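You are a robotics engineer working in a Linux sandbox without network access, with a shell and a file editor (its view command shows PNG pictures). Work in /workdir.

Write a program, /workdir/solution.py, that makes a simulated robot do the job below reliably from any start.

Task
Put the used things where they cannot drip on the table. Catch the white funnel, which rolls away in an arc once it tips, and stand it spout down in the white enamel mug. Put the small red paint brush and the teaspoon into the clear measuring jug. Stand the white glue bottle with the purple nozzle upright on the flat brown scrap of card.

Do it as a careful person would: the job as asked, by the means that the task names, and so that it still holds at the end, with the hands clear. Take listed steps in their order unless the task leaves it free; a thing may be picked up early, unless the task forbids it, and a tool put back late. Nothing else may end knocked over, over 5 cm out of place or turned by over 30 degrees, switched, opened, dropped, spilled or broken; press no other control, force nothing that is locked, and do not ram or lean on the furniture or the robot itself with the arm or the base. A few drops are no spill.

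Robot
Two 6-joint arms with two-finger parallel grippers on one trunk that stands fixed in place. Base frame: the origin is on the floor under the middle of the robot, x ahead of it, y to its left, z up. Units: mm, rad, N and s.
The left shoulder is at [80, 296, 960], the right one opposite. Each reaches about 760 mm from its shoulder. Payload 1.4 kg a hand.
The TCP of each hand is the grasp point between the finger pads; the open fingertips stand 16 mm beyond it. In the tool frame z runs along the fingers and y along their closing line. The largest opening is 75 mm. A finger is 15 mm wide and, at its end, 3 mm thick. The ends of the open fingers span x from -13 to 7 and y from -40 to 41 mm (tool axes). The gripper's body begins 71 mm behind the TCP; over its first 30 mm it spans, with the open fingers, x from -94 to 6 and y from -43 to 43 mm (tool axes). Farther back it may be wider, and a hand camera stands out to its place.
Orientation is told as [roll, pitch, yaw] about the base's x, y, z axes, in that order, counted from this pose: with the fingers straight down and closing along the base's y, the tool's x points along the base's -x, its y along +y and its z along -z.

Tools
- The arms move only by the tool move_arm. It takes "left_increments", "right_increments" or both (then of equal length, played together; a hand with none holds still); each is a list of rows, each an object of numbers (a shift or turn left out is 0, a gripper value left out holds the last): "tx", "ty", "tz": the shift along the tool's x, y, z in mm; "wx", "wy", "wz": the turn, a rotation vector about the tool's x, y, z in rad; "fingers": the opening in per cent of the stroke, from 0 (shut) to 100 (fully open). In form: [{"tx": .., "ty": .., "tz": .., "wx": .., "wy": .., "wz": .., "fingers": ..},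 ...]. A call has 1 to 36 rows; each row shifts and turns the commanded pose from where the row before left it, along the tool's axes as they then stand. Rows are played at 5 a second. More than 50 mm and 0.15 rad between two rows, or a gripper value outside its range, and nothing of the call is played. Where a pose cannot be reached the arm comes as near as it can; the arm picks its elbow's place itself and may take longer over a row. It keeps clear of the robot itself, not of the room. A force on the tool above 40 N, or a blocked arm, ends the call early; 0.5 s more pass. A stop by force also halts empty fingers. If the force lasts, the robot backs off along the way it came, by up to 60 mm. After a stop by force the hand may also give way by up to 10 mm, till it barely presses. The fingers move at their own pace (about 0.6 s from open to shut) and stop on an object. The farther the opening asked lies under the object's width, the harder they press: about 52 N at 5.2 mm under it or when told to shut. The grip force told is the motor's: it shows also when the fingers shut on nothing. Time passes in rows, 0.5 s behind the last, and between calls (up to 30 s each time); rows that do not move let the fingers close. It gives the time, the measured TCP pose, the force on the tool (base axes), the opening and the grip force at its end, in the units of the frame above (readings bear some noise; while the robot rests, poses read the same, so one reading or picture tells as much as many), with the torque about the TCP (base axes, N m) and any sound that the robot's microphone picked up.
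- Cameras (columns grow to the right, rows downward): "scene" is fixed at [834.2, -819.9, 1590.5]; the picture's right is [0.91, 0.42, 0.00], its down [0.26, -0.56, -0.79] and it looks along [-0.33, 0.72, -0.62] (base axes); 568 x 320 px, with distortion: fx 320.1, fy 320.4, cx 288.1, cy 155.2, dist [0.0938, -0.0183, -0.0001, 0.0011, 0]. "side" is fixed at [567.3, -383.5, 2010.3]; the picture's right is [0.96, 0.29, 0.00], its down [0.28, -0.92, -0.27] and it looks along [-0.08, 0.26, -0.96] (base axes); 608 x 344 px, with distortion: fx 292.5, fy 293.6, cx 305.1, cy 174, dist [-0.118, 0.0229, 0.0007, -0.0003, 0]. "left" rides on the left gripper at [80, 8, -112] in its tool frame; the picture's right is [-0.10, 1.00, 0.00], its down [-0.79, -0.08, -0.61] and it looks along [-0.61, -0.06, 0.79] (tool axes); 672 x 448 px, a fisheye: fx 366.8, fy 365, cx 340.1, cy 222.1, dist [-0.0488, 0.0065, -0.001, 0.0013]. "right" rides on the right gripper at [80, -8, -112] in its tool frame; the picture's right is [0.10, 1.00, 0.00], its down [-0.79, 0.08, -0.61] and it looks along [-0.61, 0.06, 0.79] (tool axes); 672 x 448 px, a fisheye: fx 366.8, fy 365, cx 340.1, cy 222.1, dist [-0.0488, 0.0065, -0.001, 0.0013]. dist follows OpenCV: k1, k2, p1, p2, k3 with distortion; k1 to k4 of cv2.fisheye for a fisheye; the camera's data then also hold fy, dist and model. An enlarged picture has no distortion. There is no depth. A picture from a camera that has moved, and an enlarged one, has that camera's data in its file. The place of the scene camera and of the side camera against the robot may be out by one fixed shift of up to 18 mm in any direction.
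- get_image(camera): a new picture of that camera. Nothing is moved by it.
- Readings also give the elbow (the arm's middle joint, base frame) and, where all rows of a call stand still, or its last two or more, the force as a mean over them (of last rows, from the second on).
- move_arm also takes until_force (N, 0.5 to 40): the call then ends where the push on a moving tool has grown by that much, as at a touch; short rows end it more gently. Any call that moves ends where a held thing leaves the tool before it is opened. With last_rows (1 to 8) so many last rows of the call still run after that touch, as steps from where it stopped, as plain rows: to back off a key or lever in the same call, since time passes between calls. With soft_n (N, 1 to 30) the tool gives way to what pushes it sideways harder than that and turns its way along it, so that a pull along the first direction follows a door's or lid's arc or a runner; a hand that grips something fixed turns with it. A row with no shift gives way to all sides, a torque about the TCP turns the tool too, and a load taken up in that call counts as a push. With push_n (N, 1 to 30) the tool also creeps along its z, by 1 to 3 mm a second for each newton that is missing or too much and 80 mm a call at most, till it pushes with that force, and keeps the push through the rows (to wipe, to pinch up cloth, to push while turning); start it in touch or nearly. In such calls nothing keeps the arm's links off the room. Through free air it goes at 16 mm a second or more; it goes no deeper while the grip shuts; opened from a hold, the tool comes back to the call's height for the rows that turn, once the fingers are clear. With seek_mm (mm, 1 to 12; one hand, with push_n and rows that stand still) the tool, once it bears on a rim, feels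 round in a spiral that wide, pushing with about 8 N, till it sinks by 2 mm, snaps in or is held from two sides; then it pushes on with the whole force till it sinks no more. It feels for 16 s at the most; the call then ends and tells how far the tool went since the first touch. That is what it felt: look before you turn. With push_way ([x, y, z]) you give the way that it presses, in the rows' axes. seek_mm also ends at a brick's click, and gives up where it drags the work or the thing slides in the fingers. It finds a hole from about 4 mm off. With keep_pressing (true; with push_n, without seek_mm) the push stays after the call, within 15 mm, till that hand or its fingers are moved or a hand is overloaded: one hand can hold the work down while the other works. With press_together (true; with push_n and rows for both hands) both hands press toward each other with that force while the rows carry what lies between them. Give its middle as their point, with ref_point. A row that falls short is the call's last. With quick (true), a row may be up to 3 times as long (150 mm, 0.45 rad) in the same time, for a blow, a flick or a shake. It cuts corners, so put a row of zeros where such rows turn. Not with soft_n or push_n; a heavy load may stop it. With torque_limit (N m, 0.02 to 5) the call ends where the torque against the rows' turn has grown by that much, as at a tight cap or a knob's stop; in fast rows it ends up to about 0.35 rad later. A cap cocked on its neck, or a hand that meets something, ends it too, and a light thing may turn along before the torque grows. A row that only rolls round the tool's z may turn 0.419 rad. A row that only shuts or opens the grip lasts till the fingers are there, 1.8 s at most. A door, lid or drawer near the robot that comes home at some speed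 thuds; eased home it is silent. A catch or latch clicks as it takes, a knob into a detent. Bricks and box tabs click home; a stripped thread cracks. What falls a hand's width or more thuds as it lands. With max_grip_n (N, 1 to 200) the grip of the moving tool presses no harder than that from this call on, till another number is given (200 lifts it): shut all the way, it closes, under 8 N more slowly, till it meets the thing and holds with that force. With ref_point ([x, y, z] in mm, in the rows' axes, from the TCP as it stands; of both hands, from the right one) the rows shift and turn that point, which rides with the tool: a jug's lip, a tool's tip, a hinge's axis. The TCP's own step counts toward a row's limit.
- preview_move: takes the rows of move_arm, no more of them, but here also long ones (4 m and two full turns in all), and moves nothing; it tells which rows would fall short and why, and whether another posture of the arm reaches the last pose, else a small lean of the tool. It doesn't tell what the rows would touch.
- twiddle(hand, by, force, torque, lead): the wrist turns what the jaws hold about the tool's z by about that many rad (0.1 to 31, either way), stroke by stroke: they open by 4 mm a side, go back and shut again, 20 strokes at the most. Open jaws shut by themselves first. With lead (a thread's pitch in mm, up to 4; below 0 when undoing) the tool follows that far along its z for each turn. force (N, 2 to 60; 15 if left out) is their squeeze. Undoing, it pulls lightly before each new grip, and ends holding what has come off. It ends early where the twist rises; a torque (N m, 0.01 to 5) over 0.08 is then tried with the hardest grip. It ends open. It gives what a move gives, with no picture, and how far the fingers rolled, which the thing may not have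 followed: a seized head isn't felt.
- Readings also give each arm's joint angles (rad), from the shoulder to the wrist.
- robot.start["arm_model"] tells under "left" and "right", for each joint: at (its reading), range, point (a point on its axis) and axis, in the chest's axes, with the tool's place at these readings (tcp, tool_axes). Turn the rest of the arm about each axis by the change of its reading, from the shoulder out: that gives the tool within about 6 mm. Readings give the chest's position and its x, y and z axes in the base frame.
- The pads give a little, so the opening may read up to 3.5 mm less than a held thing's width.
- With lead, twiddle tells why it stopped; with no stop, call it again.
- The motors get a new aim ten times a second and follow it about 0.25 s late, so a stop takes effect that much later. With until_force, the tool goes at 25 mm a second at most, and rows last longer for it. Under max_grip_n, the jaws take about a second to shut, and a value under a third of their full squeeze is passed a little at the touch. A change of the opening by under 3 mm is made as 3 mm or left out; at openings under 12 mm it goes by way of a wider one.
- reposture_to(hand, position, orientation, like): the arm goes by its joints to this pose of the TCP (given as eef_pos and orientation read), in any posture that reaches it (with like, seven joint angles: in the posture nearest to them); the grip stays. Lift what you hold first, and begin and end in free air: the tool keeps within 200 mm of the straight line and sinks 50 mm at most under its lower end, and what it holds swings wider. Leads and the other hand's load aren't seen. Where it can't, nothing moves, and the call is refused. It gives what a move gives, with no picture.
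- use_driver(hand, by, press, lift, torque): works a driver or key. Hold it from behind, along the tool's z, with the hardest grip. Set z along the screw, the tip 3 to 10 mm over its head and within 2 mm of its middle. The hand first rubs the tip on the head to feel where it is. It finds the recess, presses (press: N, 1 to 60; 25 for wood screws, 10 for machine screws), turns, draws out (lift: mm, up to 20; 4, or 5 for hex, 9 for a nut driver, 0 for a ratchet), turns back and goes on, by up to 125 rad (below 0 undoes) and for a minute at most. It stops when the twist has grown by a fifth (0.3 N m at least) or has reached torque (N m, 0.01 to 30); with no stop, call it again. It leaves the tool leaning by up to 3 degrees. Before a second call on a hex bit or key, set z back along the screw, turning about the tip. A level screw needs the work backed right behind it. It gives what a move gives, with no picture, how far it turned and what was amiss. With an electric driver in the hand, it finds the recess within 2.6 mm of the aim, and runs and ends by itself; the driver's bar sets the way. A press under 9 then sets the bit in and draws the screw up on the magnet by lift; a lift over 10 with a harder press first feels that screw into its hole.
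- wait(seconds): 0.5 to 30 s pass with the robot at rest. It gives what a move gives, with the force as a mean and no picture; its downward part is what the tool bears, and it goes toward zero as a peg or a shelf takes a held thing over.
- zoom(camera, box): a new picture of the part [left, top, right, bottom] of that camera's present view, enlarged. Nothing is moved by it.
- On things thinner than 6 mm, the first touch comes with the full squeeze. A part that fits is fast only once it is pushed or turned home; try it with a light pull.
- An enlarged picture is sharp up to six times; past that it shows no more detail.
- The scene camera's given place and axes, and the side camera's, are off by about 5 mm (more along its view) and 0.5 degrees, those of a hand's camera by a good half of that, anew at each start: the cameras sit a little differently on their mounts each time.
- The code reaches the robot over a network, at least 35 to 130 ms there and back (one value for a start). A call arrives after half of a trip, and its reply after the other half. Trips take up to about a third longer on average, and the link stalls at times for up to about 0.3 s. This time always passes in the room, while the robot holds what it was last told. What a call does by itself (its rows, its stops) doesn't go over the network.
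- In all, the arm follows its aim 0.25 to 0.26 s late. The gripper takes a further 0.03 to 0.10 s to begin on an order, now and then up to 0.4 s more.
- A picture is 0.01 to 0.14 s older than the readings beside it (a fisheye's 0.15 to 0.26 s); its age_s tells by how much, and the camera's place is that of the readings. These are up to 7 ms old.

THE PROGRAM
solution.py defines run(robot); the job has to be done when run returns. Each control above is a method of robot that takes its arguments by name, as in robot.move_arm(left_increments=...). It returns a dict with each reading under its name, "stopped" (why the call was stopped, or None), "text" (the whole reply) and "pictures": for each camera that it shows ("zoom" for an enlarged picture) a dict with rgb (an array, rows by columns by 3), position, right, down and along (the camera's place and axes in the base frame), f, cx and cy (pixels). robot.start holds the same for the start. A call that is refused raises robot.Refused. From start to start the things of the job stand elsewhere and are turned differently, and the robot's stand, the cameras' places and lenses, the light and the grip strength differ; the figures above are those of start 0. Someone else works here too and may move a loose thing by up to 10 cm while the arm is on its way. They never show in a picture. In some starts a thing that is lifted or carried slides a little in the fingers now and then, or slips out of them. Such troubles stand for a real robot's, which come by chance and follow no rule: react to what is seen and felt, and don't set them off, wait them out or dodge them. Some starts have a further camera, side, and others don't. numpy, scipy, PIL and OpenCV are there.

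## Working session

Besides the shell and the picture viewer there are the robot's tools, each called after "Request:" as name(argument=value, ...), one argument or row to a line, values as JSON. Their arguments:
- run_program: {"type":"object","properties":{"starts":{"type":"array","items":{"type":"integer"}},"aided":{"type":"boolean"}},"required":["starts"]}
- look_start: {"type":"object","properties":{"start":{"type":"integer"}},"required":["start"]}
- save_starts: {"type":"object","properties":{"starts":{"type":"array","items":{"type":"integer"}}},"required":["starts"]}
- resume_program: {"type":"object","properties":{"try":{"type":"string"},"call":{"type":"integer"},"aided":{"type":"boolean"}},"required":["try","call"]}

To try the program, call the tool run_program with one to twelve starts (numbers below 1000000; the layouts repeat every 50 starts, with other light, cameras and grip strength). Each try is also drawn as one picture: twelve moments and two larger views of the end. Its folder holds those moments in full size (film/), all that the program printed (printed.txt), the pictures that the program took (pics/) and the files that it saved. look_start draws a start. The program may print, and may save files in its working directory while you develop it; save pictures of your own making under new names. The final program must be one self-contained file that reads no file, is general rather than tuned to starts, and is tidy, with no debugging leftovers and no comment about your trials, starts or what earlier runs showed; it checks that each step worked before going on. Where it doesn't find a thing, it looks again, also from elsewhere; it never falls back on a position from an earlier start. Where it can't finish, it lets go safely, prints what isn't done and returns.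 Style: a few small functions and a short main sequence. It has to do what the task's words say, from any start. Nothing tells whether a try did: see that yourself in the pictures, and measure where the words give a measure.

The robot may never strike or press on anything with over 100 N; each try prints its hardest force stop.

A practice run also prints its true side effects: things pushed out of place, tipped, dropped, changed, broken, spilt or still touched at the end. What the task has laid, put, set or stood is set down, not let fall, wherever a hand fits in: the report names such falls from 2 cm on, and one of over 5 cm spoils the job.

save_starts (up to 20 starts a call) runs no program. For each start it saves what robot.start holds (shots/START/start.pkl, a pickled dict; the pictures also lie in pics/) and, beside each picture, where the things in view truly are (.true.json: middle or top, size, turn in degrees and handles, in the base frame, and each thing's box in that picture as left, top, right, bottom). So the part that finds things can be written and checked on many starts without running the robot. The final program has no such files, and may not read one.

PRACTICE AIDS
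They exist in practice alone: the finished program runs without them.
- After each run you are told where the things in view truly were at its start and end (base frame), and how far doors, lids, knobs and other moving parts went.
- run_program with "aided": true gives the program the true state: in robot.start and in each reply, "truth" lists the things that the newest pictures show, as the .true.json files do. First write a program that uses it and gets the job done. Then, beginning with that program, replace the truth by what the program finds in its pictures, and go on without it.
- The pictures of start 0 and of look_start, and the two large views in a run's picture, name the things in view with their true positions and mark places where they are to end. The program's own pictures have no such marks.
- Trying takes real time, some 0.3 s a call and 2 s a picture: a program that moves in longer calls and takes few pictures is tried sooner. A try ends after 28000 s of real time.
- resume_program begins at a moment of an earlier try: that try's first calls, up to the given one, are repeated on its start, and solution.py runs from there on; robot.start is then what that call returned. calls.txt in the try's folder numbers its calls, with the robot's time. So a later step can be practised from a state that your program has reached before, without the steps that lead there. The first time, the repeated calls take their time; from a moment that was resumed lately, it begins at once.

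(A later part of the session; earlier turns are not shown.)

View /workdir/dev/my.png

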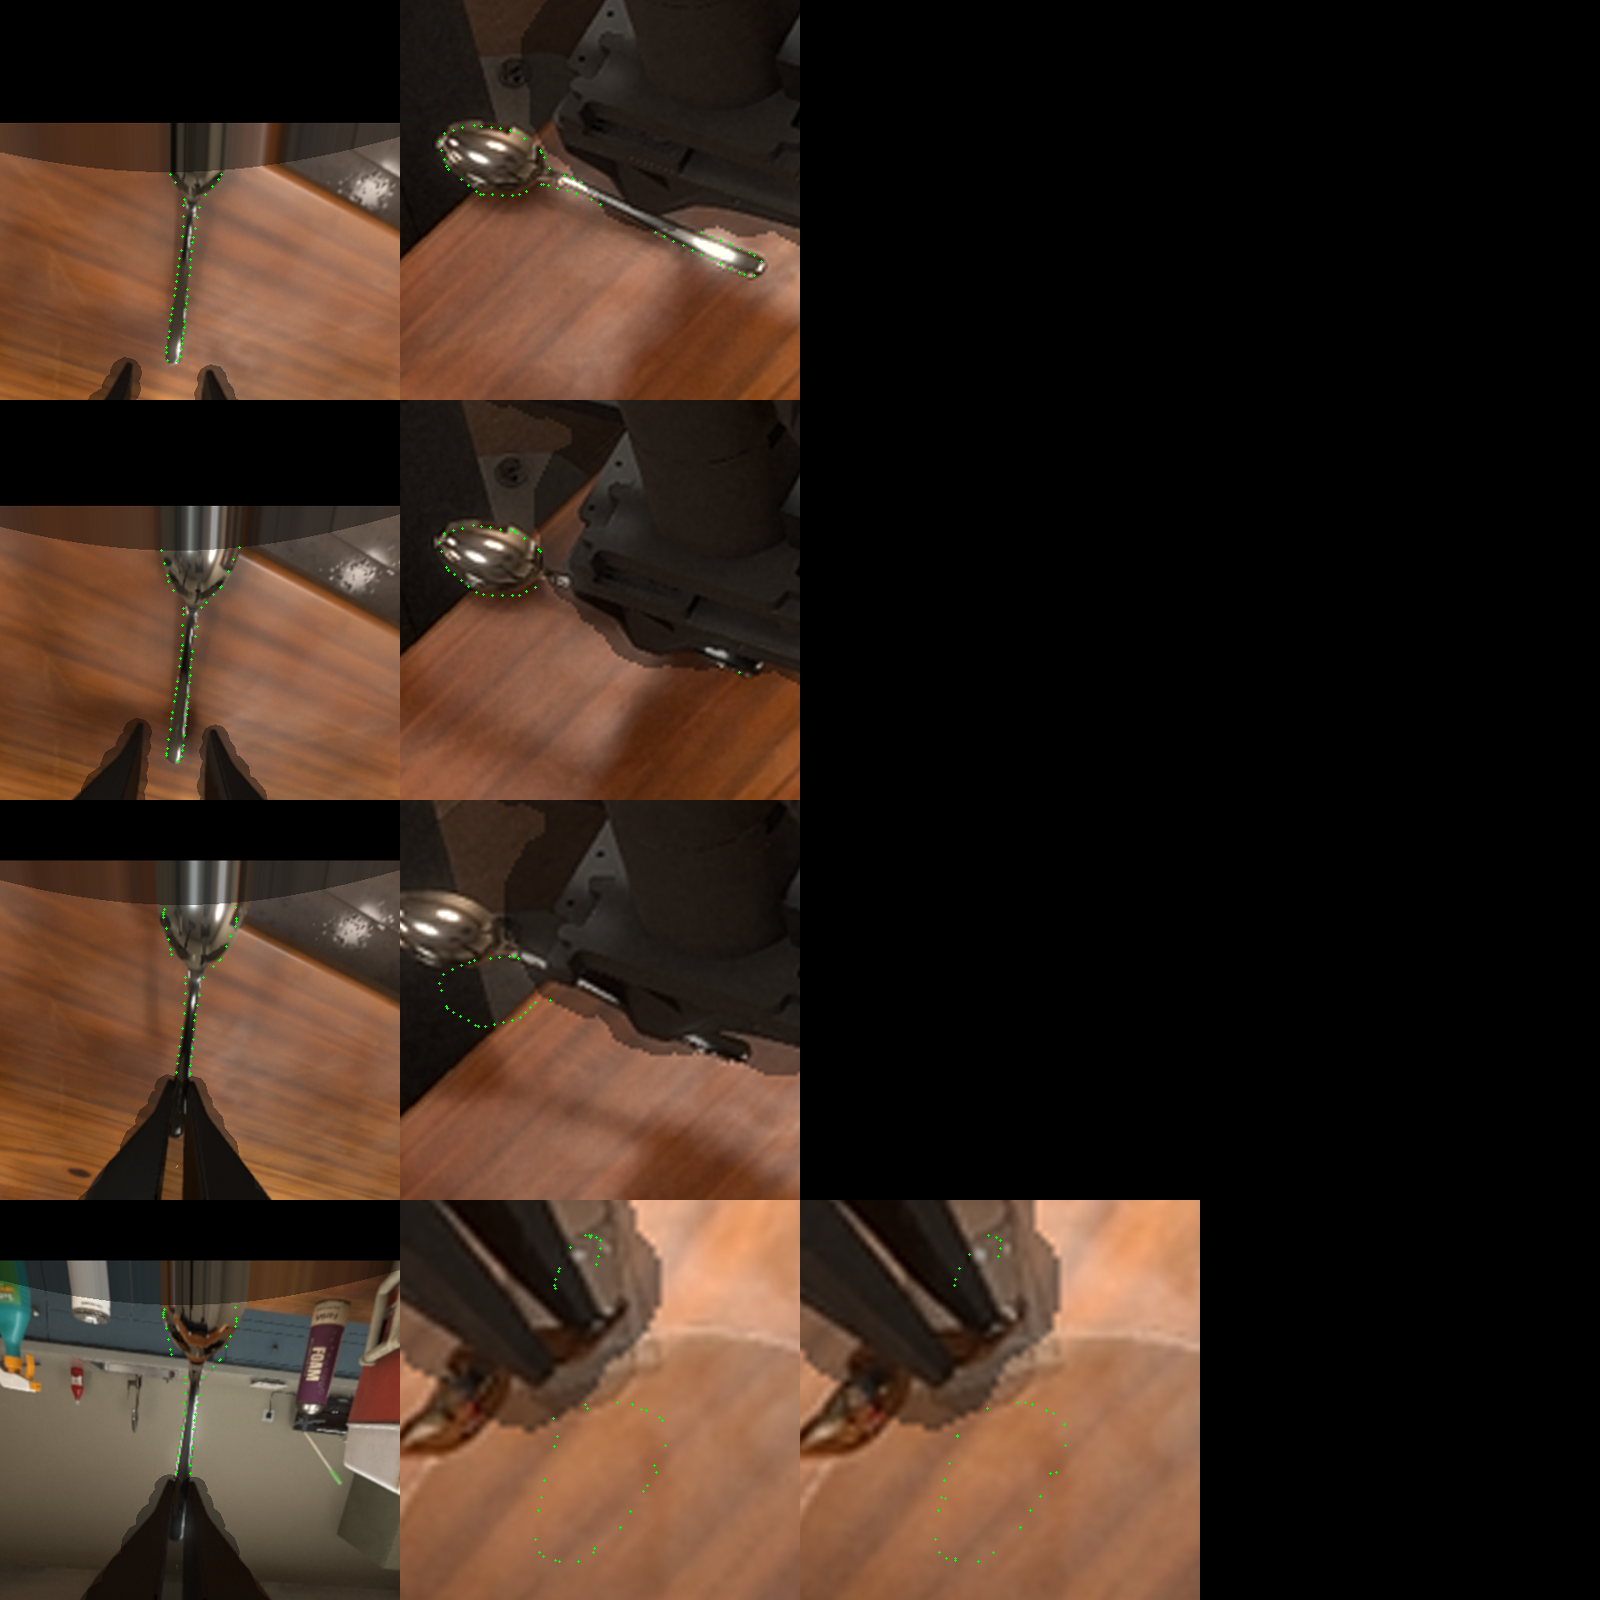

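```bash
cd /workdir/dev; cat t_holdbench.py; cat looks.py; cat hooks.py | head -80; ls ../runs | sed 's/_start.*//' | uniq -c | tr '\n' ' '; df -h /workdir | tail -1
```

```text
from looks import *
import re
def cases(names,first=22):
    for p in sorted(glob.glob('/workdir/runs/*/log.txt')):
        run=p.split('/')[-2]
        if int(run[:3])<first: continue
        L=open(p).read().split('\n')
        for i,l in enumerate(L):
            if ' look ' in l: last=l.split()
            m=re.search(r'hold (\w+) w (\S+) m .* err ',l)
            if m and m[1] in names: yield run,int(last[3]),m[1],('jug' if 'locate jug' in L[i+1] else last[4]+last[5])
def centre(name,pose):
    p=SHAPES[name]; return apply(pose,((p.min(0)+p.max(0))/2)[None])[0]
class FakeArm:
    def __init__(s,hand,d): s.hand,s.thing,s.hold,s._p,s._w,s.trim=hand,d['thing'],d['hold'],d['pose'],d['width'],shift()
    def pose(s): return s.trim@s._p
    def width(s): return s._w
    def holding(s): return True
def setup(d,name):
    h=[h for h,a in d['arms'].items() if a['thing']==name][0]; a=FakeArm(h,d['arms'][h])
    V=[mk(v.__dict__) for v in d['views']]
    return types.SimpleNamespace(where=lambda n:a.pose()@inv(a.hold)),a,V
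def offset(run):
    E=[]
    for l in open('/workdir/runs/%s/log.txt'%run):
        m=re.search(r'locate (jug|spoon|brush) (\S+) .*err \[(.*?)\]',l)
        if m and float(m[2])>0.5: E.append((m[1],np.array(m[3].split(),float)))
    return {k:np.median([e for n,e in E if (n=='jug')==k] or [np.zeros(3)],0)*[1,1,0] for k in (True,False)}
def bench(variants,names,reps=1):
    out=[]
    for run,n,name,kind in cases(names):
        d=read(run,n); t=d['truth'].get(NAMES[name])
        if not t: continue
        true=np.array(t['centre'])+offset(run)[kind=='jug']; row=[]
        for f in variants:
            es=[]
            for _ in range(reps):
                c,a,V=setup(d,name); f(c,a,V); es.append(norm(centre(name,c.where(name))-true))
            row.append(max(es))
        out.append((run,n,name,kind=='jug',row))
    for name in names:
        for k in (False,True):
            A=np.array([o[4] for o in out if o[2]==name and o[3]==k])
            if not len(A): continue
            print(name,'hover' if k else 'other',len(A))
            for j,f in enumerate(variants): print('   %-10s'%f.__name__,np.percentile(A[:,j],[50,75,90,97,100]).round(1),'mean %.2f'%A[:,j].mean())
    for o in out:
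        if max(o[4])>13: print(*o[:4],np.round(o[4]))
def none(c,a,V): pass
from lib import *
def read(run,n):
    d=pickle.load(open('/workdir/runs/%s/look%03d.pkl'%(run,n),'rb')); V=[]
    for x in d['views']:
        x=dict(x); x['rgb']=cv2.imdecode(x.pop('jpg'),1); x['clear']=cv2.imdecode(x.pop('png'),-1).astype(np.float32); V.append(mk(x))
    d['views']=V
    if d['built'] is not None: d['built']=np.unpackbits(d['built'])[:PLAN_SIZE[0]*PLAN_SIZE[1]].reshape(PLAN_SIZE[::-1])>0
    return d
if __name__=='__main__':
    out=[]
    for n in map(int,sys.argv[2].split(',')):
        d=read(sys.argv[1],n); cams=sys.argv[3].split(',') if len(sys.argv)>3 else None
        for v in d['views']:
            if cams and v.camera not in cams: continue
            im=np.ascontiguousarray(v.rgb)
            if len(sys.argv)>4:
                for name in sys.argv[4].split(','):
                    a=[a for a in d['arms'].values() if a['thing']==name]; P=a[0]['pose']@inv(a[0]['hold']) if a else d['things'][name]
                    for q in v.project(outline(name,P,v,MARKS[name])[:,:3])[0]: cv2.circle(im,tuple(map(int,np.round(q))),1,(0,255,0),-1)
            im=cv2.resize(im,(600,345),interpolation=cv2.INTER_AREA); cv2.putText(im,'%d %s'%(n,v.camera),(5,18),0,0.6,(255,255,0),2); out.append(im)
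    save('/tmp/a.png',sheet(out[:12],3))

# ================= development hooks (not part of the final program)
import pickle as _pk, time as _tm, traceback as _tb
_LOGF=open('log.txt','w'); _N=[0]; _CELL=[None]; _TRUTH={}; _T0=_tm.time()
_NAMES={'funnel':'funnel','mug':'enamel mug','jug':'measuring jug','bottle':'glue bottle','brush':'paint brush','spoon':'teaspoon','card':'scrap card'}
def _fmt(x):
    if isinstance(x,np.ndarray): return '['+' '.join('%.1f'%v if abs(v)<100 else '%.0f'%v for v in x.ravel())+']'
    if isinstance(x,float): return '%.2f'%x
    return str(x)
def LOG(*a):
    c=_CELL[0]; t=max(x.reply['t'] for x in c.arms.values()) if c else 0
    print('%4.0f %4.0f'%(t,_tm.time()-_T0),*map(_fmt,a),file=_LOGF,flush=True)
def _centre(name,pose):
    p=SHAPES[name]; return apply(pose,((p.min(0)+p.max(0))/2)[None])[0]
def _vs(name,pose):
    t=_TRUTH.get(_NAMES[name])
    if not t: return ''
    return 'err '+_fmt(_centre(name,pose)-np.array(t['centre']))+' true tilt %s yaw %s low %.0f'%(t['tilt'],t['yaw'],t['foot_top_z'][0]-880)
class _Robot:
    def __init__(s,r): s._r=r; s.start=r.start; s.Refused=r.Refused
    def __getattr__(s,k):
        f=getattr(s._r,k)
        def g(**kw):
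            r=f(**kw); t=r.get('truth') if k in('zoom','get_image') else None
            if t: _TRUTH.update({x['name']:x for x in (t['things'] if isinstance(t,dict) else t)})
            if k=='move_arm':
                for key in r:
                    if 'sound' in key or 'heard' in key: LOG('   SOUND',key,r[key])
            return r
        return g
def _dump(views,tag):
    c=_CELL[0]; _N[0]+=1
    vs=[{**{k:v for k,v in x.__dict__.items() if k not in('cues','rgb','clear')},'jpg':cv2.imencode('.jpg',x.rgb,[1,96,cv2.IMWRITE_JPEG_SAMPLING_FACTOR,cv2.IMWRITE_JPEG_SAMPLING_FACTOR_444])[1],'png':cv2.imencode('.png',np.clip(x.clear,0,FAR).astype(np.uint16))[1]} for x in views]
    _pk.dump(dict(tag=tag,views=vs,truth=dict(_TRUTH),things=dict(c.things),done=set(c.done),built=None if c.built is None else np.packbits(c.built),arms={h:dict(pose=a.pose(),joints=a.joints(),offset=a.offset,mount=a.mount,thing=a.thing,hold=a.hold,width=a.width()) for h,a in c.arms.items()}),open('look%03d.pkl'%_N[0],'wb'))
def _wrap(owner,key,after=None,before=None):
    f=getattr(owner,key) if isinstance(owner,type) else owner[key]
    def g(*a,**k):
        m=before(*a,**k) if before else None
        try: r=f(*a,**k)
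        except Trouble as e:
            if not getattr(e,'told',0): LOG('!! TROUBLE in',key,':',e); e.told=1
            raise
        if after: after(m,r,*a,**k)
        return r
    if isinstance(owner,type): setattr(owner,key,g)
    else: owner[key]=g
_G=globals()
_wrap(Cell,'__init__',lambda m,r,c,robot:_CELL.__setitem__(0,c))
def _a_look(m,r,c,*a):
    tag=[f.name for f in _tb.extract_stack() if f.name not in('g','_a_look','<lambda>')][-2:]
    _dump(r,tag); LOG('  look',_N[0],*tag,len(r),*[('%s %s'%(h[0],_fmt(x.pose()[:3,3]-forward(h,x.joints())[:3,3])) if v.charted else h[0]+' --') for (h,x),v in zip(c.arms.items(),r)])
_wrap(Cell,'look',_a_look,lambda *a:_TRUTH.clear())
def _a_built(m,r,c):
    if _TEST.get('only') and not _TEST.get('seen'):
        _TEST['seen']=1
        for n in PARTS:
            if n!='block': c.locate(n,r)
        if 'funnel' not in _TEST['only']:
            f=c.things['funnel']; _TEST['ghost']=apply(c.things['mug']@shift(z=7),SHAPES['funnel']); c.fixtures=np.vstack([c.fixtures,_TEST['ghost']])
    _dump(r,['survey']); LOG('survey dumped',_N[0],len(r),'uncharted',len(r)-len(charted(r)))
_wrap(Cell,'survey',_a_built)
_LAST=[]
_wrap(_G,'fit_resting',lambda m,r,*a:_LAST.append(r))
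def _b_loc(c,n,v,*a): _LAST.clear(); return c.things.get(n)
def _a_loc(old,r,c,n,v,*a):
    if not r: return LOG('   locate',n,'UNSEEN',*[float(f.match) for f in _LAST[:1]],'best %.2f'%max(f.match for f in _LAST))
    ms=[f.match for f in _LAST if f.pose is c.things[n]]; far=[f.match for f in _LAST if norm(middle(n,f.pose)-middle(n,c.things[n]))>25]
    LOG('   locate',n,float(ms[0]),'first %.2f false %.2f'%(_LAST[0].match,max(far,default=0)) if len(_LAST)>1 else '','moved %.1f'%norm(middle(n,old)-middle(n,c.things[n])) if old is not None else middle(n,c.things[n]),_vs(n,c.things[n]))
_wrap(Cell,'locate',_a_loc,_b_loc)
_FITS=[]
_wrap(_G,'fit',lambda m,r,*a,**k:_FITS.append(r))
def _b_hold(c,a,v): _FITS.clear(); return a.hold
def _a_hold(old,r,c,a,v):
    d=to_six(inv(a.hold)@old); LOG('   hold',a.thing,'w',float(a.width()),'m',' '.join('%.2f'%f.match for f in _FITS),'change',d[:3],np.degrees(d[3:]),_vs(a.thing,c.where(a.thing)),'est tilt %.0f'%np.degrees(np.arccos(np.clip(c.where(a.thing)[2,2],-1,1))))
_wrap(_G,'check_hold',_a_hold,_b_hold)
_wrap(_G,'displacement',lambda m,r,n,p,v,*x:(LOG('   displ',*[x.camera for x in v][:3],float(_FITS[-2].match),float(_FITS[-1].match),r.pose[:3,3]),_FITS.clear()))
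def _a_plan(m,r,c,*a):
    if r.merit>-np.inf: LOG(' plan',r.name,r.arm.hand,r.grip.make.__name__,r.goal.base or r.goal.rise,float(r.merit),'tool z',(c.where(r.name)@r.hold)[:3,2],(frame(c,r.goal)@r.down@r.hold)[:3,2],'down',(frame(c,r.goal)@r.down)[:3,3],(frame(c,r.goal)@r.down)[:3,2])
_wrap(_G,'plan',_a_plan)
_wrap(Arm,'reach',lambda m,r,a,goal,*x:LOG('    reach',a.hand[0],goal[:3,3]-a.pose()[:3,3],'gap %.1f'%gap(goal,a.pose()),'bias',np.degrees(a.aimed_joints()-a.joints())))
      1 002       1 005       1 007       3 008       1 009       2 010      12 011       1 012       4 013       2 014       4 015       4 016       6 017       8 018      12 019       6 020       6 021       6 022       1 023       1 024       8 025       1 026       6 027       6 028       8 029       8 030       1 031       1 032       6 033       6 034       1 035       1 036       1 037       6 038       1 039       1 040       1 041       1 042       1 043       1 044       6 045       4 046       5 047       1 049       5 050       6 051       6 052       1 054       1 055       6 056 /dev/vda        252G   17G   65G  20% /
```

```bash
cd /workdir; grep -h "hold spoon" runs/0[2-4]*/log.txt | grep "true tilt" | wc -l; for f in runs/0[2-4]*/log.txt; do grep "hold spoon" $f | grep "true tilt" | sed "s#^#$(echo $f | cut -d/ -f2) #" ; done | sed 's/  */ /g; s/hold spoon//; s/yaw .* est/est/' | awk '{ $3=""; print }' | cut -c1-170 | head -150
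```

```text
305
020_start17 371  w 7.70 m 0.64 0.64 change [-1.5 -0.1 -1.8] [-0.3 -0.3 1.3] err [2.6 9.1 0.6] true tilt 18 est tilt 90
020_start17 380  w 7.70 m 0.67 0.67 change [0.3 0.1 -0.6] [-0.0 -0.2 -0.1] err [9.4 10.7 -0.5] true tilt 19 est tilt 90
020_start17 386  w 7.70 m 0.64 0.65 change [-0.0 0.1 -0.4] [-0.1 -0.1 -0.3] err [10.0 11.9 0.5] true tilt 20 est tilt 90
020_start17 430  w 8.00 m 0.72 0.72 change [0.9 -0.4 1.9] [0.1 0.2 -0.3] err [9.5 8.0 -0.8] true tilt 2 est tilt 90
020_start17 443  w 8.00 m 0.40 0.39 0.40 0.30 0.33 0.28 0.29 0.24 change [-0.2 -0.0 -2.3] [0.1 2.0 0.1] err [5.9 15.3 4.8] true tilt 91 est tilt 1
020_start26 338  w 6.60 m 0.77 0.76 change [-4.0 -1.0 2.6] [-0.2 0.8 -0.5] err [-1.3 -1.6 0.3] true tilt 11 est tilt 92
020_start26 352  w 6.60 m 0.77 0.73 change [-1.0 -1.3 3.8] [0.9 -1.5 -0.6] err [-0.1 -1.3 -1.6] true tilt 17 est tilt 89
020_start26 361  w 1.10 m 0.42 0.40 0.44 0.46 0.49 0.41 0.49 0.46 change [-1.8 -0.2 -1.3] [0.2 0.2 -0.2] err [0.9 -1.8 6.6] true tilt 87 est tilt 90
020_start31 332  w 7.60 m 0.69 0.69 change [1.1 0.7 -0.6] [0.4 0.3 -1.6] err [-8.1 1.9 1.4] true tilt 1 est tilt 90
020_start31 345  w 7.60 m 0.37 0.48 0.45 0.43 0.27 0.33 0.26 0.28 change [-6.2 1.1 1.0] [-1.0 2.4 2.8] err [-6.2 0.1 4.9] true tilt 93 est tilt 2
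020_start36 348  w 8.00 m 0.66 0.67 change [2.8 -0.2 2.4] [0.0 1.2 -0.0] err [1.9 -4.2 0.4] true tilt 1 est tilt 90
020_start36 363  w 8.00 m 0.36 0.36 0.35 0.35 0.31 0.36 0.31 0.32 change [-0.4 -0.2 0.6] [0.2 0.4 -0.0] err [-0.6 -2.8 9.1] true tilt 94 est tilt 3
020_start49 313  w 7.70 m 0.71 0.74 change [-1.5 -1.2 5.6] [0.1 -3.3 0.1] err [-1.7 -4.4 0.9] true tilt 13 est tilt 86
020_start7 656  w 7.90 m 0.58 0.60 change [0.5 -0.9 -0.7] [-0.0 1.4 0.1] err [-1.9 4.6 2.4] true tilt 3 est tilt 92
020_start7 670  w 7.90 m 0.58 0.51 change [-2.6 -0.4 -0.5] [0.0 0.6 -0.3] err [-1.8 4.1 3.8] true tilt 67 est tilt 26
021_start11 728  w 7.10 m 0.66 0.66 change [0.9 0.3 0.2] [0.4 -0.7 1.7] err [-5.8 -3.4 0.5] true tilt 10 est tilt 90
021_start11 736  w 6.80 m 0.55 0.52 change [0.2 0.8 0.1] [0.2 1.0 1.0] err [-7.9 -4.7 -0.0] true tilt 18 est tilt 89
021_start11 742  w 1.30 m 0.34 0.36 0.38 0.36 0.38 0.36 0.36 0.29 change [-1.1 0.3 3.5] [-0.2 -0.6 -1.6] err [-4.9 -5.1 1.3] true tilt 85 est tilt 91
021_start11 786  w 7.60 m 0.59 0.60 change [2.2 -0.5 2.3] [0.1 -0.3 -1.5] err [-8.0 -3.8 -1.9] true tilt 19 est tilt 90
021_start11 798  w 1.40 m 0.34 0.37 0.38 0.38 0.38 0.38 0.27 0.24 change [0.0 0.8 0.3] [-0.2 0.2 -0.3] err [-12.0 -11.1 1.0] true tilt 91 est tilt 21
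021_start12 698  w 7.70 m 0.66 0.65 change [2.5 -0.7 0.6] [0.0 -1.0 0.0] err [-4.1 0.4 -1.4] true tilt 13 est tilt 90
021_start12 710  w 7.70 m 0.44 0.48 0.45 0.48 0.45 0.49 0.45 0.38 change [0.7 0.2 3.1] [-0.0 -1.1 0.1] err [-0.1 8.3 1.5] true tilt 76 est tilt 26
021_start2 470  w 7.80 m 0.62 0.66 change [-0.8 0.5 6.8] [-0.2 5.5 -0.4] err [2.0 -2.4 -0.3] true tilt 12 est tilt 84
021_start2 480  w 7.80 m 0.52 0.56 change [-0.8 0.3 -1.3] [-0.2 1.3 -0.2] err [0.4 -3.5 1.1] true tilt 7 est tilt 89
021_start2 485  w 7.80 m 0.51 0.54 change [-0.8 0.8 -1.8] [-0.1 0.7 0.1] err [0.7 -3.3 1.6] true tilt 5 est tilt 89
021_start2 537  w 7.80 m 0.67 0.67 change [0.8 0.6 1.4] [-0.1 0.9 0.6] err [-0.1 -6.0 1.0] true tilt 4 est tilt 91
021_start2 551  w 7.80 m 0.38 0.43 0.40 0.41 0.38 0.31 0.40 0.22 change [-1.4 0.4 0.3] [0.1 -0.2 -0.1] err [-2.0 -2.9 2.1] true tilt 101 est tilt 10
021_start5 491  w 7.70 m 0.60 0.64 change [-0.7 -1.1 4.1] [0.6 -0.7 -1.7] err [-6.5 -3.0 -4.7] true tilt 14 est tilt 88
021_start5 506  w 1.00 m 0.32 0.32 0.30 0.32 0.28 0.28 0.25 0.23 change [1.1 0.9 2.3] [0.1 2.2 -0.5] err [-10.0 0.1 7.0] true tilt 87 est tilt 12
021_start6 460  w 7.80 m 0.70 0.69 change [-0.5 1.5 1.2] [-0.2 -1.3 -0.0] err [0.4 -0.1 0.3] true tilt 1 est tilt 91
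021_start6 468  w 7.80 m 0.69 0.69 change [-0.6 0.5 1.3] [-0.1 -0.0 -0.1] err [1.6 -2.4 0.6] true tilt 2 est tilt 89
021_start6 474  w 7.80 m 0.65 0.66 change [-0.2 0.4 0.8] [-0.2 0.4 -0.3] err [1.4 -1.6 1.8] true tilt 2 est tilt 90
021_start6 525  w 7.60 m 0.72 0.72 change [1.7 -0.6 -0.2] [-0.0 0.4 -0.2] err [1.7 -1.1 0.3] true tilt 3 est tilt 90
021_start6 537  w 7.60 m 0.33 0.39 0.40 0.38 0.35 0.29 0.48 0.32 change [-0.4 0.4 -0.1] [-0.0 1.2 -0.3] err [2.4 8.1 0.6] true tilt 76 est tilt 16
021_start9 1127  w 6.70 m 0.75 0.76 change [-0.4 -0.7 0.6] [0.1 0.6 -0.2] err [1.0 6.9 -0.2] true tilt 7 est tilt 91
021_start9 1140  w 6.70 m 0.79 0.79 change [0.2 -0.0 0.1] [0.4 -0.2 0.3] err [1.6 4.1 0.2] true tilt 6 est tilt 90
021_start9 1146  w 6.70 m 0.76 0.75 change [-0.2 -0.3 -1.3] [0.2 -0.4 -0.1] err [-1.2 6.7 1.9] true tilt 6 est tilt 89
021_start9 1204  w 7.70 m 0.70 0.70 change [1.2 -0.7 2.0] [0.1 -0.2 0.5] err [-0.7 8.6 -1.7] true tilt 14 est tilt 90
021_start9 1217  w 7.70 m 0.51 0.54 change [0.5 0.1 2.0] [-0.0 -1.1 0.4] err [7.1 7.3 -7.1] true tilt 61 est tilt 29
022_start104 326  w 7.00 m 0.62 0.63 change [1.4 1.5 -2.1] [-0.1 -1.3 -0.0] err [6.0 0.6 2.9] true tilt 14 est tilt 91
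022_start104 337  w 7.00 m 0.66 0.65 change [2.8 0.4 1.3] [-0.1 -0.5 -0.4] err [2.4 1.9 0.6] true tilt 15 est tilt 90
022_start104 342  w 7.00 m 0.65 0.65 change [1.3 0.1 0.9] [0.0 0.2 0.1] err [3.0 1.2 0.0] true tilt 15 est tilt 90
022_start104 392  w 7.80 m 0.68 0.68 change [2.6 2.5 0.6] [-0.2 0.4 1.4] err [2.9 0.1 -0.6] true tilt 19 est tilt 90
022_start104 404  w 7.80 m 0.40 0.36 0.43 0.53 0.45 0.37 0.39 0.32 change [-1.9 0.4 3.7] [-0.0 -9.7 -1.3] err [17.4 5.4 0.9] true tilt 79 est tilt 5
022_start104 413  w 7.80 m 0.37 0.43 0.45 0.40 0.40 0.35 0.36 0.38 change [-5.6 0.7 -2.2] [0.4 -8.4 -1.6] err [26.6 4.7 8.0] true tilt 77 est tilt 5
022_start104 421  w 1.10 m 0.18 0.38 0.34 0.28 0.32 0.30 0.35 0.30 change [-2.0 1.8 -8.4] [-0.2 10.5 1.2] err [3.8 0.6 8.4] true tilt 89 est tilt 12
022_start104 429  w 1.10 m 0.35 0.38 0.35 0.33 0.38 0.31 0.38 0.31 change [-6.0 0.9 -0.4] [0.1 -1.3 0.3] err [6.8 2.1 19.7] true tilt 92 est tilt 8
022_start116 334  w 7.80 m 0.67 0.67 change [1.8 0.2 -0.0] [-0.5 0.9 1.5] err [6.6 -2.1 0.2] true tilt 10 est tilt 91
022_start116 349  w 7.80 m 0.30 0.35 0.34 0.34 0.29 0.31 0.25 0.25 change [0.4 -0.5 0.9] [0.2 1.0 -0.2] err [2.7 2.6 -0.4] true tilt 103 est tilt 12
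022_start118 460  w 1.10 m 0.23 0.33 0.33 0.34 0.29 0.29 0.32 0.30 change [-5.2 2.9 -1.3] [-1.2 2.9 3.9] err [13.8 -7.9 9.8] true tilt 94 est tilt 93
022_start118 472  w 1.10 m 0.28 0.30 0.29 0.31 0.28 0.31 0.27 0.23 change [0.2 -0.2 3.4] [-0.0 -1.0 -0.2] err [5.8 2.8 11.2] true tilt 80 est tilt 15
022_start119 561  w 8.00 m 0.68 0.69 change [1.4 1.0 -0.9] [0.3 0.8 -0.6] err [11.3 -0.1 1.9] true tilt 1 est tilt 91
022_start119 575  w 7.90 m 0.36 0.44 0.38 0.45 0.33 0.40 0.32 0.30 change [-3.2 1.6 -2.5] [-0.5 -8.0 -0.3] err [17.2 0.6 8.5] true tilt 102 est tilt 20
022_start119 582  w 7.90 m 0.32 0.41 0.42 0.34 0.42 0.30 0.34 0.22 change [2.0 -0.0 9.0] [0.3 11.6 -0.3] err [14.8 0.8 -1.9] true tilt 98 est tilt 4
022_start119 590  w 7.90 m 0.32 0.42 0.46 0.43 0.30 0.43 0.33 0.29 change [-2.1 1.2 3.2] [-0.5 -8.1 -0.1] err [26.9 4.6 5.1] true tilt 104 est tilt 18
022_start119 597  w 7.90 m 0.33 0.42 0.42 0.40 0.43 0.29 0.29 0.31 change [0.5 -0.4 2.4] [0.8 10.2 -0.4] err [18.5 3.1 -2.8] true tilt 99 est tilt 3
022_start121 318  w 6.20 m 0.71 0.71 change [1.3 -0.4 -1.1] [0.3 1.6 0.3] err [12.0 3.9 0.0] true tilt 0 est tilt 91
022_start121 330  w 6.20 m 0.74 0.74 change [-0.2 1.0 -1.1] [0.1 -0.6 -0.0] err [16.5 -0.1 1.4] true tilt 1 est tilt 90
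022_start121 335  w 6.20 m 0.72 0.69 change [-0.4 0.3 0.0] [-0.2 -0.3 -0.1] err [16.2 0.6 1.9] true tilt 1 est tilt 89
022_start121 386  w 7.80 m 0.71 0.71 change [2.0 -0.4 0.0] [0.1 0.4 -0.2] err [16.9 -0.8 0.3] true tilt 1 est tilt 90
022_start121 506  w 8.20 m 0.68 0.68 change [-2.6 0.0 -1.4] [-0.0 -1.4 0.8] err [16.6 -2.5 -0.5] true tilt 176 est tilt 85
022_start121 519  w 7.80 m 0.37 0.45 0.43 0.42 0.27 0.43 0.34 0.21 change [2.3 1.5 5.9] [0.6 3.7 -1.4] err [9.6 5.8 -8.8] true tilt 96 est tilt 8
022_start128 380  w 7.50 m 0.71 0.73 change [-0.2 -0.2 0.7] [-0.8 0.9 -0.7] err [0.1 5.1 0.0] true tilt 10 est tilt 91
022_start128 389  w 7.50 m 0.71 0.69 change [0.5 0.0 -0.3] [-0.0 0.1 0.1] err [3.3 1.3 0.8] true tilt 12 est tilt 90
022_start128 395  w 7.50 m 0.66 0.68 change [1.6 0.5 0.7] [-0.1 0.3 -0.1] err [3.3 0.4 -0.9] true tilt 10 est tilt 90
022_start128 445  w 1.40 m 0.29 0.32 0.33 0.35 0.30 0.34 0.27 0.29 change [-0.6 -1.7 -0.2] [0.1 0.1 -0.3] err [1.3 8.9 1.5] true tilt 83 est tilt 90
022_start128 458  w 1.40 m 0.29 0.30 0.31 0.30 0.25 0.30 0.22 0.22 change [1.3 2.2 1.5] [-0.3 0.4 0.7] err [2.2 6.3 0.8] true tilt 83 est tilt 14
025_start114 393  w 7.70 m 0.75 0.76 change [1.3 -0.5 1.5] [-0.2 -0.6 -0.4] err [-9.4 -1.0 -1.9] true tilt 10 est tilt 91
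025_start114 406  w 7.70 m 0.68 0.67 change [0.3 0.4 -2.0] [-0.4 1.3 -0.0] err [-7.9 -1.1 -0.8] true tilt 11 est tilt 92
025_start114 411  w 7.70 m 0.65 0.66 change [-0.1 0.1 0.3] [-0.2 0.5 -0.1] err [-8.9 -1.1 0.1] true tilt 10 est tilt 90
025_start114 465  w 7.60 m 0.66 0.66 change [1.1 -0.4 1.7] [-0.0 0.4 -0.4] err [-8.2 -3.1 0.5] true tilt 11 est tilt 90
025_start114 480  w 7.60 m 0.26 0.33 0.35 0.29 0.32 0.34 0.31 0.30 change [-0.5 0.8 -2.0] [-0.0 0.8 -0.3] err [-9.8 -1.0 2.4] true tilt 90 est tilt 3
025_start120 354  w 7.80 m 0.67 0.69 change [2.1 0.5 -2.1] [-0.2 0.6 -0.1] err [-6.5 -0.4 -0.1] true tilt 3 est tilt 91
025_start120 364  w 7.80 m 0.65 0.63 change [-0.9 0.8 0.2] [-0.2 -0.4 0.2] err [-4.4 -2.2 0.6] true tilt 3 est tilt 90
025_start120 370  w 7.80 m 0.62 0.61 change [-0.1 -0.3 -0.1] [0.2 0.2 -0.3] err [-3.3 -0.9 1.7] true tilt 3 est tilt 90
025_start120 422  w 8.10 m 0.69 0.69 change [1.4 1.1 1.6] [-0.1 -0.4 -0.1] err [-4.6 -2.0 -2.1] true tilt 4 est tilt 90
025_start120 434  w 8.10 m 0.44 0.48 0.50 0.45 0.43 0.31 0.41 0.29 change [-0.2 0.1 -0.4] [0.0 -0.3 -0.0] err [-4.0 5.1 -1.4] true tilt 82 est tilt 8
025_start123 323  w 6.70 m 0.66 0.67 change [0.8 1.1 1.1] [0.0 1.5 0.2] err [-4.1 3.6 -0.6] true tilt 3 est tilt 92
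025_start123 332  w 6.70 m 0.71 0.71 change [1.2 0.2 -0.2] [-0.0 -0.4 0.0] err [-2.9 1.2 -0.5] true tilt 4 est tilt 89
025_start123 338  w 6.70 m 0.62 0.65 change [0.3 0.1 2.8] [-0.1 -0.4 -0.0] err [-3.2 1.8 -0.4] true tilt 7 est tilt 90
025_start123 646  w 7.70 m 0.58 0.58 change [-3.1 -0.4 0.1] [-0.3 0.4 0.4] err [-4.8 2.1 -0.5] true tilt 17 est tilt 90
025_start123 654  w 7.70 m 0.53 0.54 change [-2.3 0.4 1.6] [0.0 0.3 -0.0] err [-6.3 4.4 -3.5] true tilt 18 est tilt 89
025_start123 660  w 7.70 m 0.54 0.55 change [0.2 0.3 1.2] [-0.1 0.3 0.4] err [-5.2 2.7 -4.9] true tilt 18 est tilt 90
025_start123 709  w 7.40 m 0.67 0.67 change [-3.4 0.7 1.4] [-0.0 -0.2 0.2] err [-5.1 6.0 -1.5] true tilt 17 est tilt 90
025_start123 722  w 7.40 m 0.53 0.53 change [-3.8 0.2 -1.2] [-0.2 1.8 0.5] err [-4.3 6.3 2.4] true tilt 92 est tilt 2
025_start125 326  w 7.80 m 0.66 0.66 change [1.7 0.4 1.8] [-0.4 1.7 0.8] err [9.7 -1.1 0.3] true tilt 6 est tilt 91
025_start125 340  w 7.80 m 0.42 0.48 0.45 0.43 0.44 0.42 0.40 0.26 change [0.5 0.2 -4.3] [0.1 2.7 -0.2] err [-1.0 -8.5 -0.9] true tilt 83 est tilt 11
025_start130 391  w 1.60 m 0.41 0.37 0.38 0.40 0.37 0.46 0.35 0.40 change [1.9 -1.7 2.3] [0.2 -0.9 -0.5] err [-0.2 -4.1 -5.7] true tilt 85 est tilt 90
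025_start130 403  w 1.60 m 0.47 0.50 0.50 0.48 0.42 0.25 0.33 0.27 change [0.5 -1.6 -3.6] [0.0 4.4 -0.6] err [-3.7 -6.1 2.4] true tilt 92 est tilt 31
025_start132 332  w 6.90 m 0.70 0.70 change [0.3 0.4 -0.4] [-0.0 -0.3 0.5] err [-1.9 -0.5 0.5] true tilt 3 est tilt 90
025_start132 340  w 6.90 m 0.69 0.69 change [0.7 0.2 0.3] [-0.1 -1.0 0.1] err [-2.3 -1.6 0.3] true tilt 2 est tilt 91
025_start132 346  w 6.90 m 0.67 0.67 change [-0.0 -0.2 1.3] [-0.1 -0.3 0.1] err [-2.6 -2.3 -1.0] true tilt 3 est tilt 90
025_start132 394  w 7.90 m 0.71 0.71 change [-0.4 -0.7 1.1] [0.1 -0.1 -0.4] err [-2.8 -2.1 -0.7] true tilt 2 est tilt 90
025_start132 407  w 7.90 m 0.47 0.47 0.50 0.47 0.40 0.33 0.42 0.29 change [0.1 -0.1 -3.6] [0.3 3.4 -0.3] err [-8.2 -3.8 1.1] true tilt 69 est tilt 25
025_start133 318  w 7.80 m 0.53 0.55 change [1.7 0.7 7.1] [0.0 -1.2 -0.2] err [11.9 3.7 -8.1] true tilt 1 est tilt 88
025_start133 331  w 7.80 m 0.18 0.28 0.24 0.23 0.44 0.35 0.32 0.36 change [-3.5 1.8 -2.1] [-0.4 25.6 -1.5] err [-14.8 1.0 5.1] true tilt 88 est tilt 34
025_start133 339  w 7.80 m 0.14 0.34 0.36 0.33 0.36 0.32 0.24 0.35 change [0.0 -0.0 -0.0] [-0.0 -0.0 0.0] err [-15.0 -0.2 2.5] true tilt 94 est tilt 28
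025_start134 334  w 1.40 m 0.42 0.42 0.40 0.39 0.46 0.42 0.34 0.27 change [-3.7 -0.7 -0.8] [0.1 0.7 1.0] err [7.7 -11.3 -3.4] true tilt 87 est tilt 92
025_start134 345  w 1.40 m 0.45 0.49 0.48 0.48 0.49 0.44 0.31 0.50 change [4.0 -1.9 0.8] [0.4 1.0 0.6] err [-3.1 -7.4 -4.3] true tilt 87 est tilt 92
025_start134 350  w 1.40 m 0.48 0.44 0.43 0.44 0.40 0.36 0.38 0.39 change [1.4 -1.1 -0.4] [0.4 0.7 0.1] err [-3.6 -6.5 -3.7] true tilt 88 est tilt 91
025_start134 397  w 7.60 m 0.60 0.59 change [2.3 -0.5 2.7] [-0.1 0.4 0.9] err [1.3 -6.9 -1.7] true tilt 17 est tilt 90
025_start134 411  w 7.60 m 0.31 0.25 0.31 0.26 0.27 0.25 0.29 0.20 change [0.7 4.7 -1.7] [-0.9 -0.4 0.9] err [0.9 -4.0 1.8] true tilt 90 est tilt 1
027_start135 334  w 8.10 m 0.55 0.59 change [-2.1 -0.7 0.3] [-0.1 -0.3 0.7] err [-5.4 -14.9 -0.2] true tilt 2 est tilt 89
027_start135 347  w 8.10 m 0.37 0.33 0.37 0.41 0.28 0.40 0.30 0.36 change [-1.9 0.5 -2.9] [0.0 -0.8 0.1] err [-13.6 -5.3 21.7] true tilt 95 est tilt 6
027_start137 375  w 7.00 m 0.72 0.71 change [2.3 0.7 1.4] [0.2 -1.1 0.2] err [-0.6 -9.8 -0.9] true tilt 3 est tilt 90
027_start137 383  w 7.00 m 0.64 0.64 change [1.2 0.3 0.2] [0.1 -0.3 -0.1] err [-5.3 -8.9 -1.2] true tilt 3 est tilt 90
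027_start137 388  w 7.00 m 0.58 0.58 change [0.9 0.2 -1.0] [0.1 0.8 -0.1] err [-4.6 -10.8 -0.8] true tilt 3 est tilt 90
027_start137 438  w 1.20 m 0.36 0.45 0.39 0.44 0.34 0.44 0.31 0.34 change [-0.7 -2.8 0.7] [0.6 -0.2 -1.8] err [-2.4 -10.4 4.5] true tilt 87 est tilt 90
027_start137 452  w 1.20 m 0.32 0.37 0.39 0.41 0.29 0.28 0.26 0.28 change [0.3 1.0 3.5] [0.2 -1.6 -0.0] err [-5.1 -14.9 2.5] true tilt 95 est tilt 8
027_start138 339  w 6.70 m 0.66 0.67 change [-0.8 -0.0 1.5] [-0.2 -1.7 1.1] err [-5.6 -2.6 -1.4] true tilt 4 est tilt 92
027_start138 351  w 6.70 m 0.68 0.68 change [0.6 1.1 3.0] [0.1 0.5 -0.8] err [-9.6 2.2 -3.4] true tilt 5 est tilt 90
027_start138 357  w 6.70 m 0.66 0.67 change [-0.0 0.2 0.1] [-0.0 -0.0 0.2] err [-9.0 2.2 -3.8] true tilt 5 est tilt 90
027_start138 406  w 6.70 m 0.69 0.69 change [-1.5 0.8 -0.0] [-0.2 -0.6 -0.3] err [-9.4 4.6 0.7] true tilt 5 est tilt 91
027_start138 535  w 7.50 m 0.64 0.64 change [-0.3 -0.4 2.6] [-0.3 -0.5 -0.2] err [-6.8 1.1 -2.7] true tilt 13 est tilt 89
027_start138 548  w 7.00 m 0.31 0.31 0.33 0.32 0.22 0.23 0.23 0.25 change [2.4 1.0 1.7] [-0.4 -0.3 1.0] err [-6.0 3.7 -2.0] true tilt 97 est tilt 7
027_start139 415  w 8.00 m 0.68 0.68 change [0.2 0.1 0.4] [-0.0 0.2 -0.1] err [-1.1 -8.7 -0.3] true tilt 1 est tilt 90
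027_start139 427  w 8.00 m 0.47 0.45 0.51 0.42 0.39 0.46 0.26 0.43 change [-0.8 1.1 -2.3] [0.0 0.1 0.6] err [-4.4 -8.9 3.5] true tilt 84 est tilt 7
027_start140 384  w 7.20 m 0.59 0.60 change [1.3 -0.3 -1.6] [0.0 -0.8 -0.3] err [7.0 5.7 2.1] true tilt 1 est tilt 91
027_start140 394  w 7.20 m 0.62 0.61 change [-0.1 -0.1 0.9] [0.1 0.6 -0.3] err [8.6 4.6 0.7] true tilt 2 est tilt 90
027_start140 400  w 7.20 m 0.64 0.66 change [-0.6 0.0 -0.2] [-0.0 0.1 0.2] err [8.3 4.1 0.1] true tilt 2 est tilt 90
027_start140 454  w 7.80 m 0.39 0.57 change [1.9 -0.1 4.0] [0.1 -15.8 0.4] err [7.7 3.9 0.4] true tilt 19 est tilt 74
027_start140 466  w 7.80 m 0.40 0.38 0.46 0.43 0.40 0.30 0.39 0.28 change [-1.4 0.7 -0.8] [-0.5 1.9 1.4] err [4.0 7.7 0.8] true tilt 101 est tilt 2
027_start184 429  w 7.00 m 0.60 0.60 change [1.0 -2.1 -1.7] [0.3 1.7 -0.3] err [2.6 -6.6 2.7] true tilt 6 est tilt 92
027_start184 440  w 7.00 m 0.70 0.69 change [-1.1 0.1 2.0] [0.2 0.4 0.0] err [-0.0 -4.9 1.1] true tilt 6 est tilt 91
027_start184 446  w 7.00 m 0.62 0.63 change [0.4 -0.7 0.7] [0.2 0.2 0.1] err [-1.1 -4.7 -0.1] true tilt 6 est tilt 90
027_start184 491  w 8.00 m 0.67 0.67 change [1.4 -1.2 1.5] [0.2 0.7 0.6] err [-0.5 -3.3 0.6] true tilt 4 est tilt 91
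027_start184 504  w 8.00 m 0.43 0.44 0.42 0.43 0.43 0.28 0.41 0.28 change [0.3 -0.4 0.4] [-0.1 0.3 -0.1] err [2.3 -10.2 0.7] true tilt 81 est tilt 11
028_start143 328  w 8.00 m 0.71 0.71 change [-0.9 0.1 -1.4] [-0.0 -0.8 0.3] err [4.6 -3.3 1.4] true tilt 1 est tilt 91
028_start143 338  w 8.00 m 0.68 0.67 change [-1.5 0.6 -0.1] [-0.1 0.3 0.2] err [3.9 -3.8 0.1] true tilt 2 est tilt 89
028_start143 344  w 8.00 m 0.63 0.63 change [-2.3 0.4 0.3] [-0.1 -0.3 -0.1] err [3.8 -3.6 0.3] true tilt 2 est tilt 90
028_start143 387  w 7.40 m 0.68 0.68 change [0.6 0.4 1.3] [-0.2 0.3 0.5] err [4.5 -3.9 -0.1] true tilt 4 est tilt 90
028_start143 399  w 7.40 m 0.41 0.37 0.40 0.37 0.41 0.41 0.49 0.35 change [-2.3 0.2 -1.9] [-0.1 1.6 -0.1] err [2.1 -0.8 -1.0] true tilt 80 est tilt 12
028_start144 323  w 7.90 m 0.50 0.50 0.49 0.49 0.49 0.49 0.42 0.29 change [2.6 0.0 -0.9] [0.1 1.1 -0.5] err [-1.2 1.5 1.2] true tilt 1 est tilt 91
028_start144 338  w 7.90 m 0.42 0.43 0.44 0.39 0.42 0.28 0.32 0.32 change [-0.8 0.3 1.6] [-0.0 0.9 -0.0] err [-4.0 -0.4 0.2] true tilt 76 est tilt 16
028_start146 340  w 1.60 m 0.25 0.42 0.32 0.41 0.21 0.43 0.28 0.00 change [2.1 0.9 5.7] [-0.4 -8.8 -0.2] err [6.0 4.8 0.6] true tilt 90 est tilt 99
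028_start146 350  w 1.60 m 0.36 0.35 0.35 0.38 0.36 0.26 0.31 0.00 change [-0.4 -1.0 -1.0] [0.1 0.3 0.1] err [2.3 9.3 0.8] true tilt 91 est tilt 90
028_start146 356  w 1.60 m 0.34 0.38 0.37 0.30 0.31 0.25 0.28 0.00 change [1.0 -0.5 -0.6] [0.3 -0.1 -0.5] err [3.0 8.4 1.0] true tilt 92 est tilt 90
028_start146 402  w 7.80 m 0.70 0.71 change [0.9 0.4 0.7] [0.0 0.2 1.2] err [1.4 4.9 -0.5] true tilt 18 est tilt 90
028_start146 416  w 7.60 m 0.46 0.50 0.52 0.51 0.50 0.43 0.35 0.36 change [-1.2 -0.1 5.7] [0.3 0.2 0.5] err [3.4 12.7 0.2] true tilt 81 est tilt 21
028_start147 394  w 7.00 m 0.68 0.67 change [-1.9 -0.3 1.8] [0.1 1.1 -0.1] err [-1.5 0.3 -0.2] true tilt 2 est tilt 92
028_start147 404  w 7.00 m 0.65 0.64 change [0.0 0.8 -0.4] [0.0 -0.1 -0.1] err [-0.6 -0.8 -0.0] true tilt 2 est tilt 90
028_start147 410  w 7.00 m 0.56 0.55 change [2.2 0.4 0.4] [0.3 -0.3 0.3] err [-0.6 -0.7 -2.2] true tilt 2 est tilt 90
028_start147 462  w 7.60 m 0.71 0.70 change [1.6 -0.9 1.3] [0.0 0.2 -0.8] err [-0.3 -1.5 -0.4] true tilt 6 est tilt 90
028_start147 475  w 7.60 m 0.37 0.47 0.38 0.44 0.50 0.34 0.43 0.30 change [-7.7 -0.4 5.1] [-0.1 6.1 2.2] err [1.9 3.4 8.0] true tilt 83 est tilt 13
028_start148 340  w 6.70 m 0.69 0.67 change [0.7 1.7 1.0] [0.1 -0.6 -0.2] err [4.1 1.1 -1.4] true tilt 11 est tilt 89
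028_start148 350  w 6.70 m 0.65 0.66 change [0.2 0.6 -0.4] [-0.0 0.2 -0.1] err [3.2 -0.1 -1.3] true tilt 9 est tilt 90
028_start148 355  w 6.70 m 0.58 0.59 change [0.2 -0.2 -0.3] [0.2 0.2 0.3] err [2.9 -2.1 -0.4] true tilt 9 est tilt 90
028_start148 528  w 7.40 m 0.59 0.61 change [0.1 1.7 -0.6] [-0.1 0.4 0.9] err [2.5 -4.4 1.0] true tilt 13 est tilt 90
028_start148 542  w 7.40 m 0.44 0.45 0.45 0.45 0.39 0.30 0.32 0.28 change [-0.5 -0.3 1.0] [0.1 -1.6 0.5] err [4.4 2.6 -1.6] true tilt 81 est tilt 9
028_start150 449  w 1.40 m 0.29 0.33 0.25 0.32 0.33 0.32 0.27 0.30 change [-1.7 2.5 2.0] [-0.4 -0.6 1.2] err [3.6 -3.9 1.9] true tilt 91 est tilt 89
```

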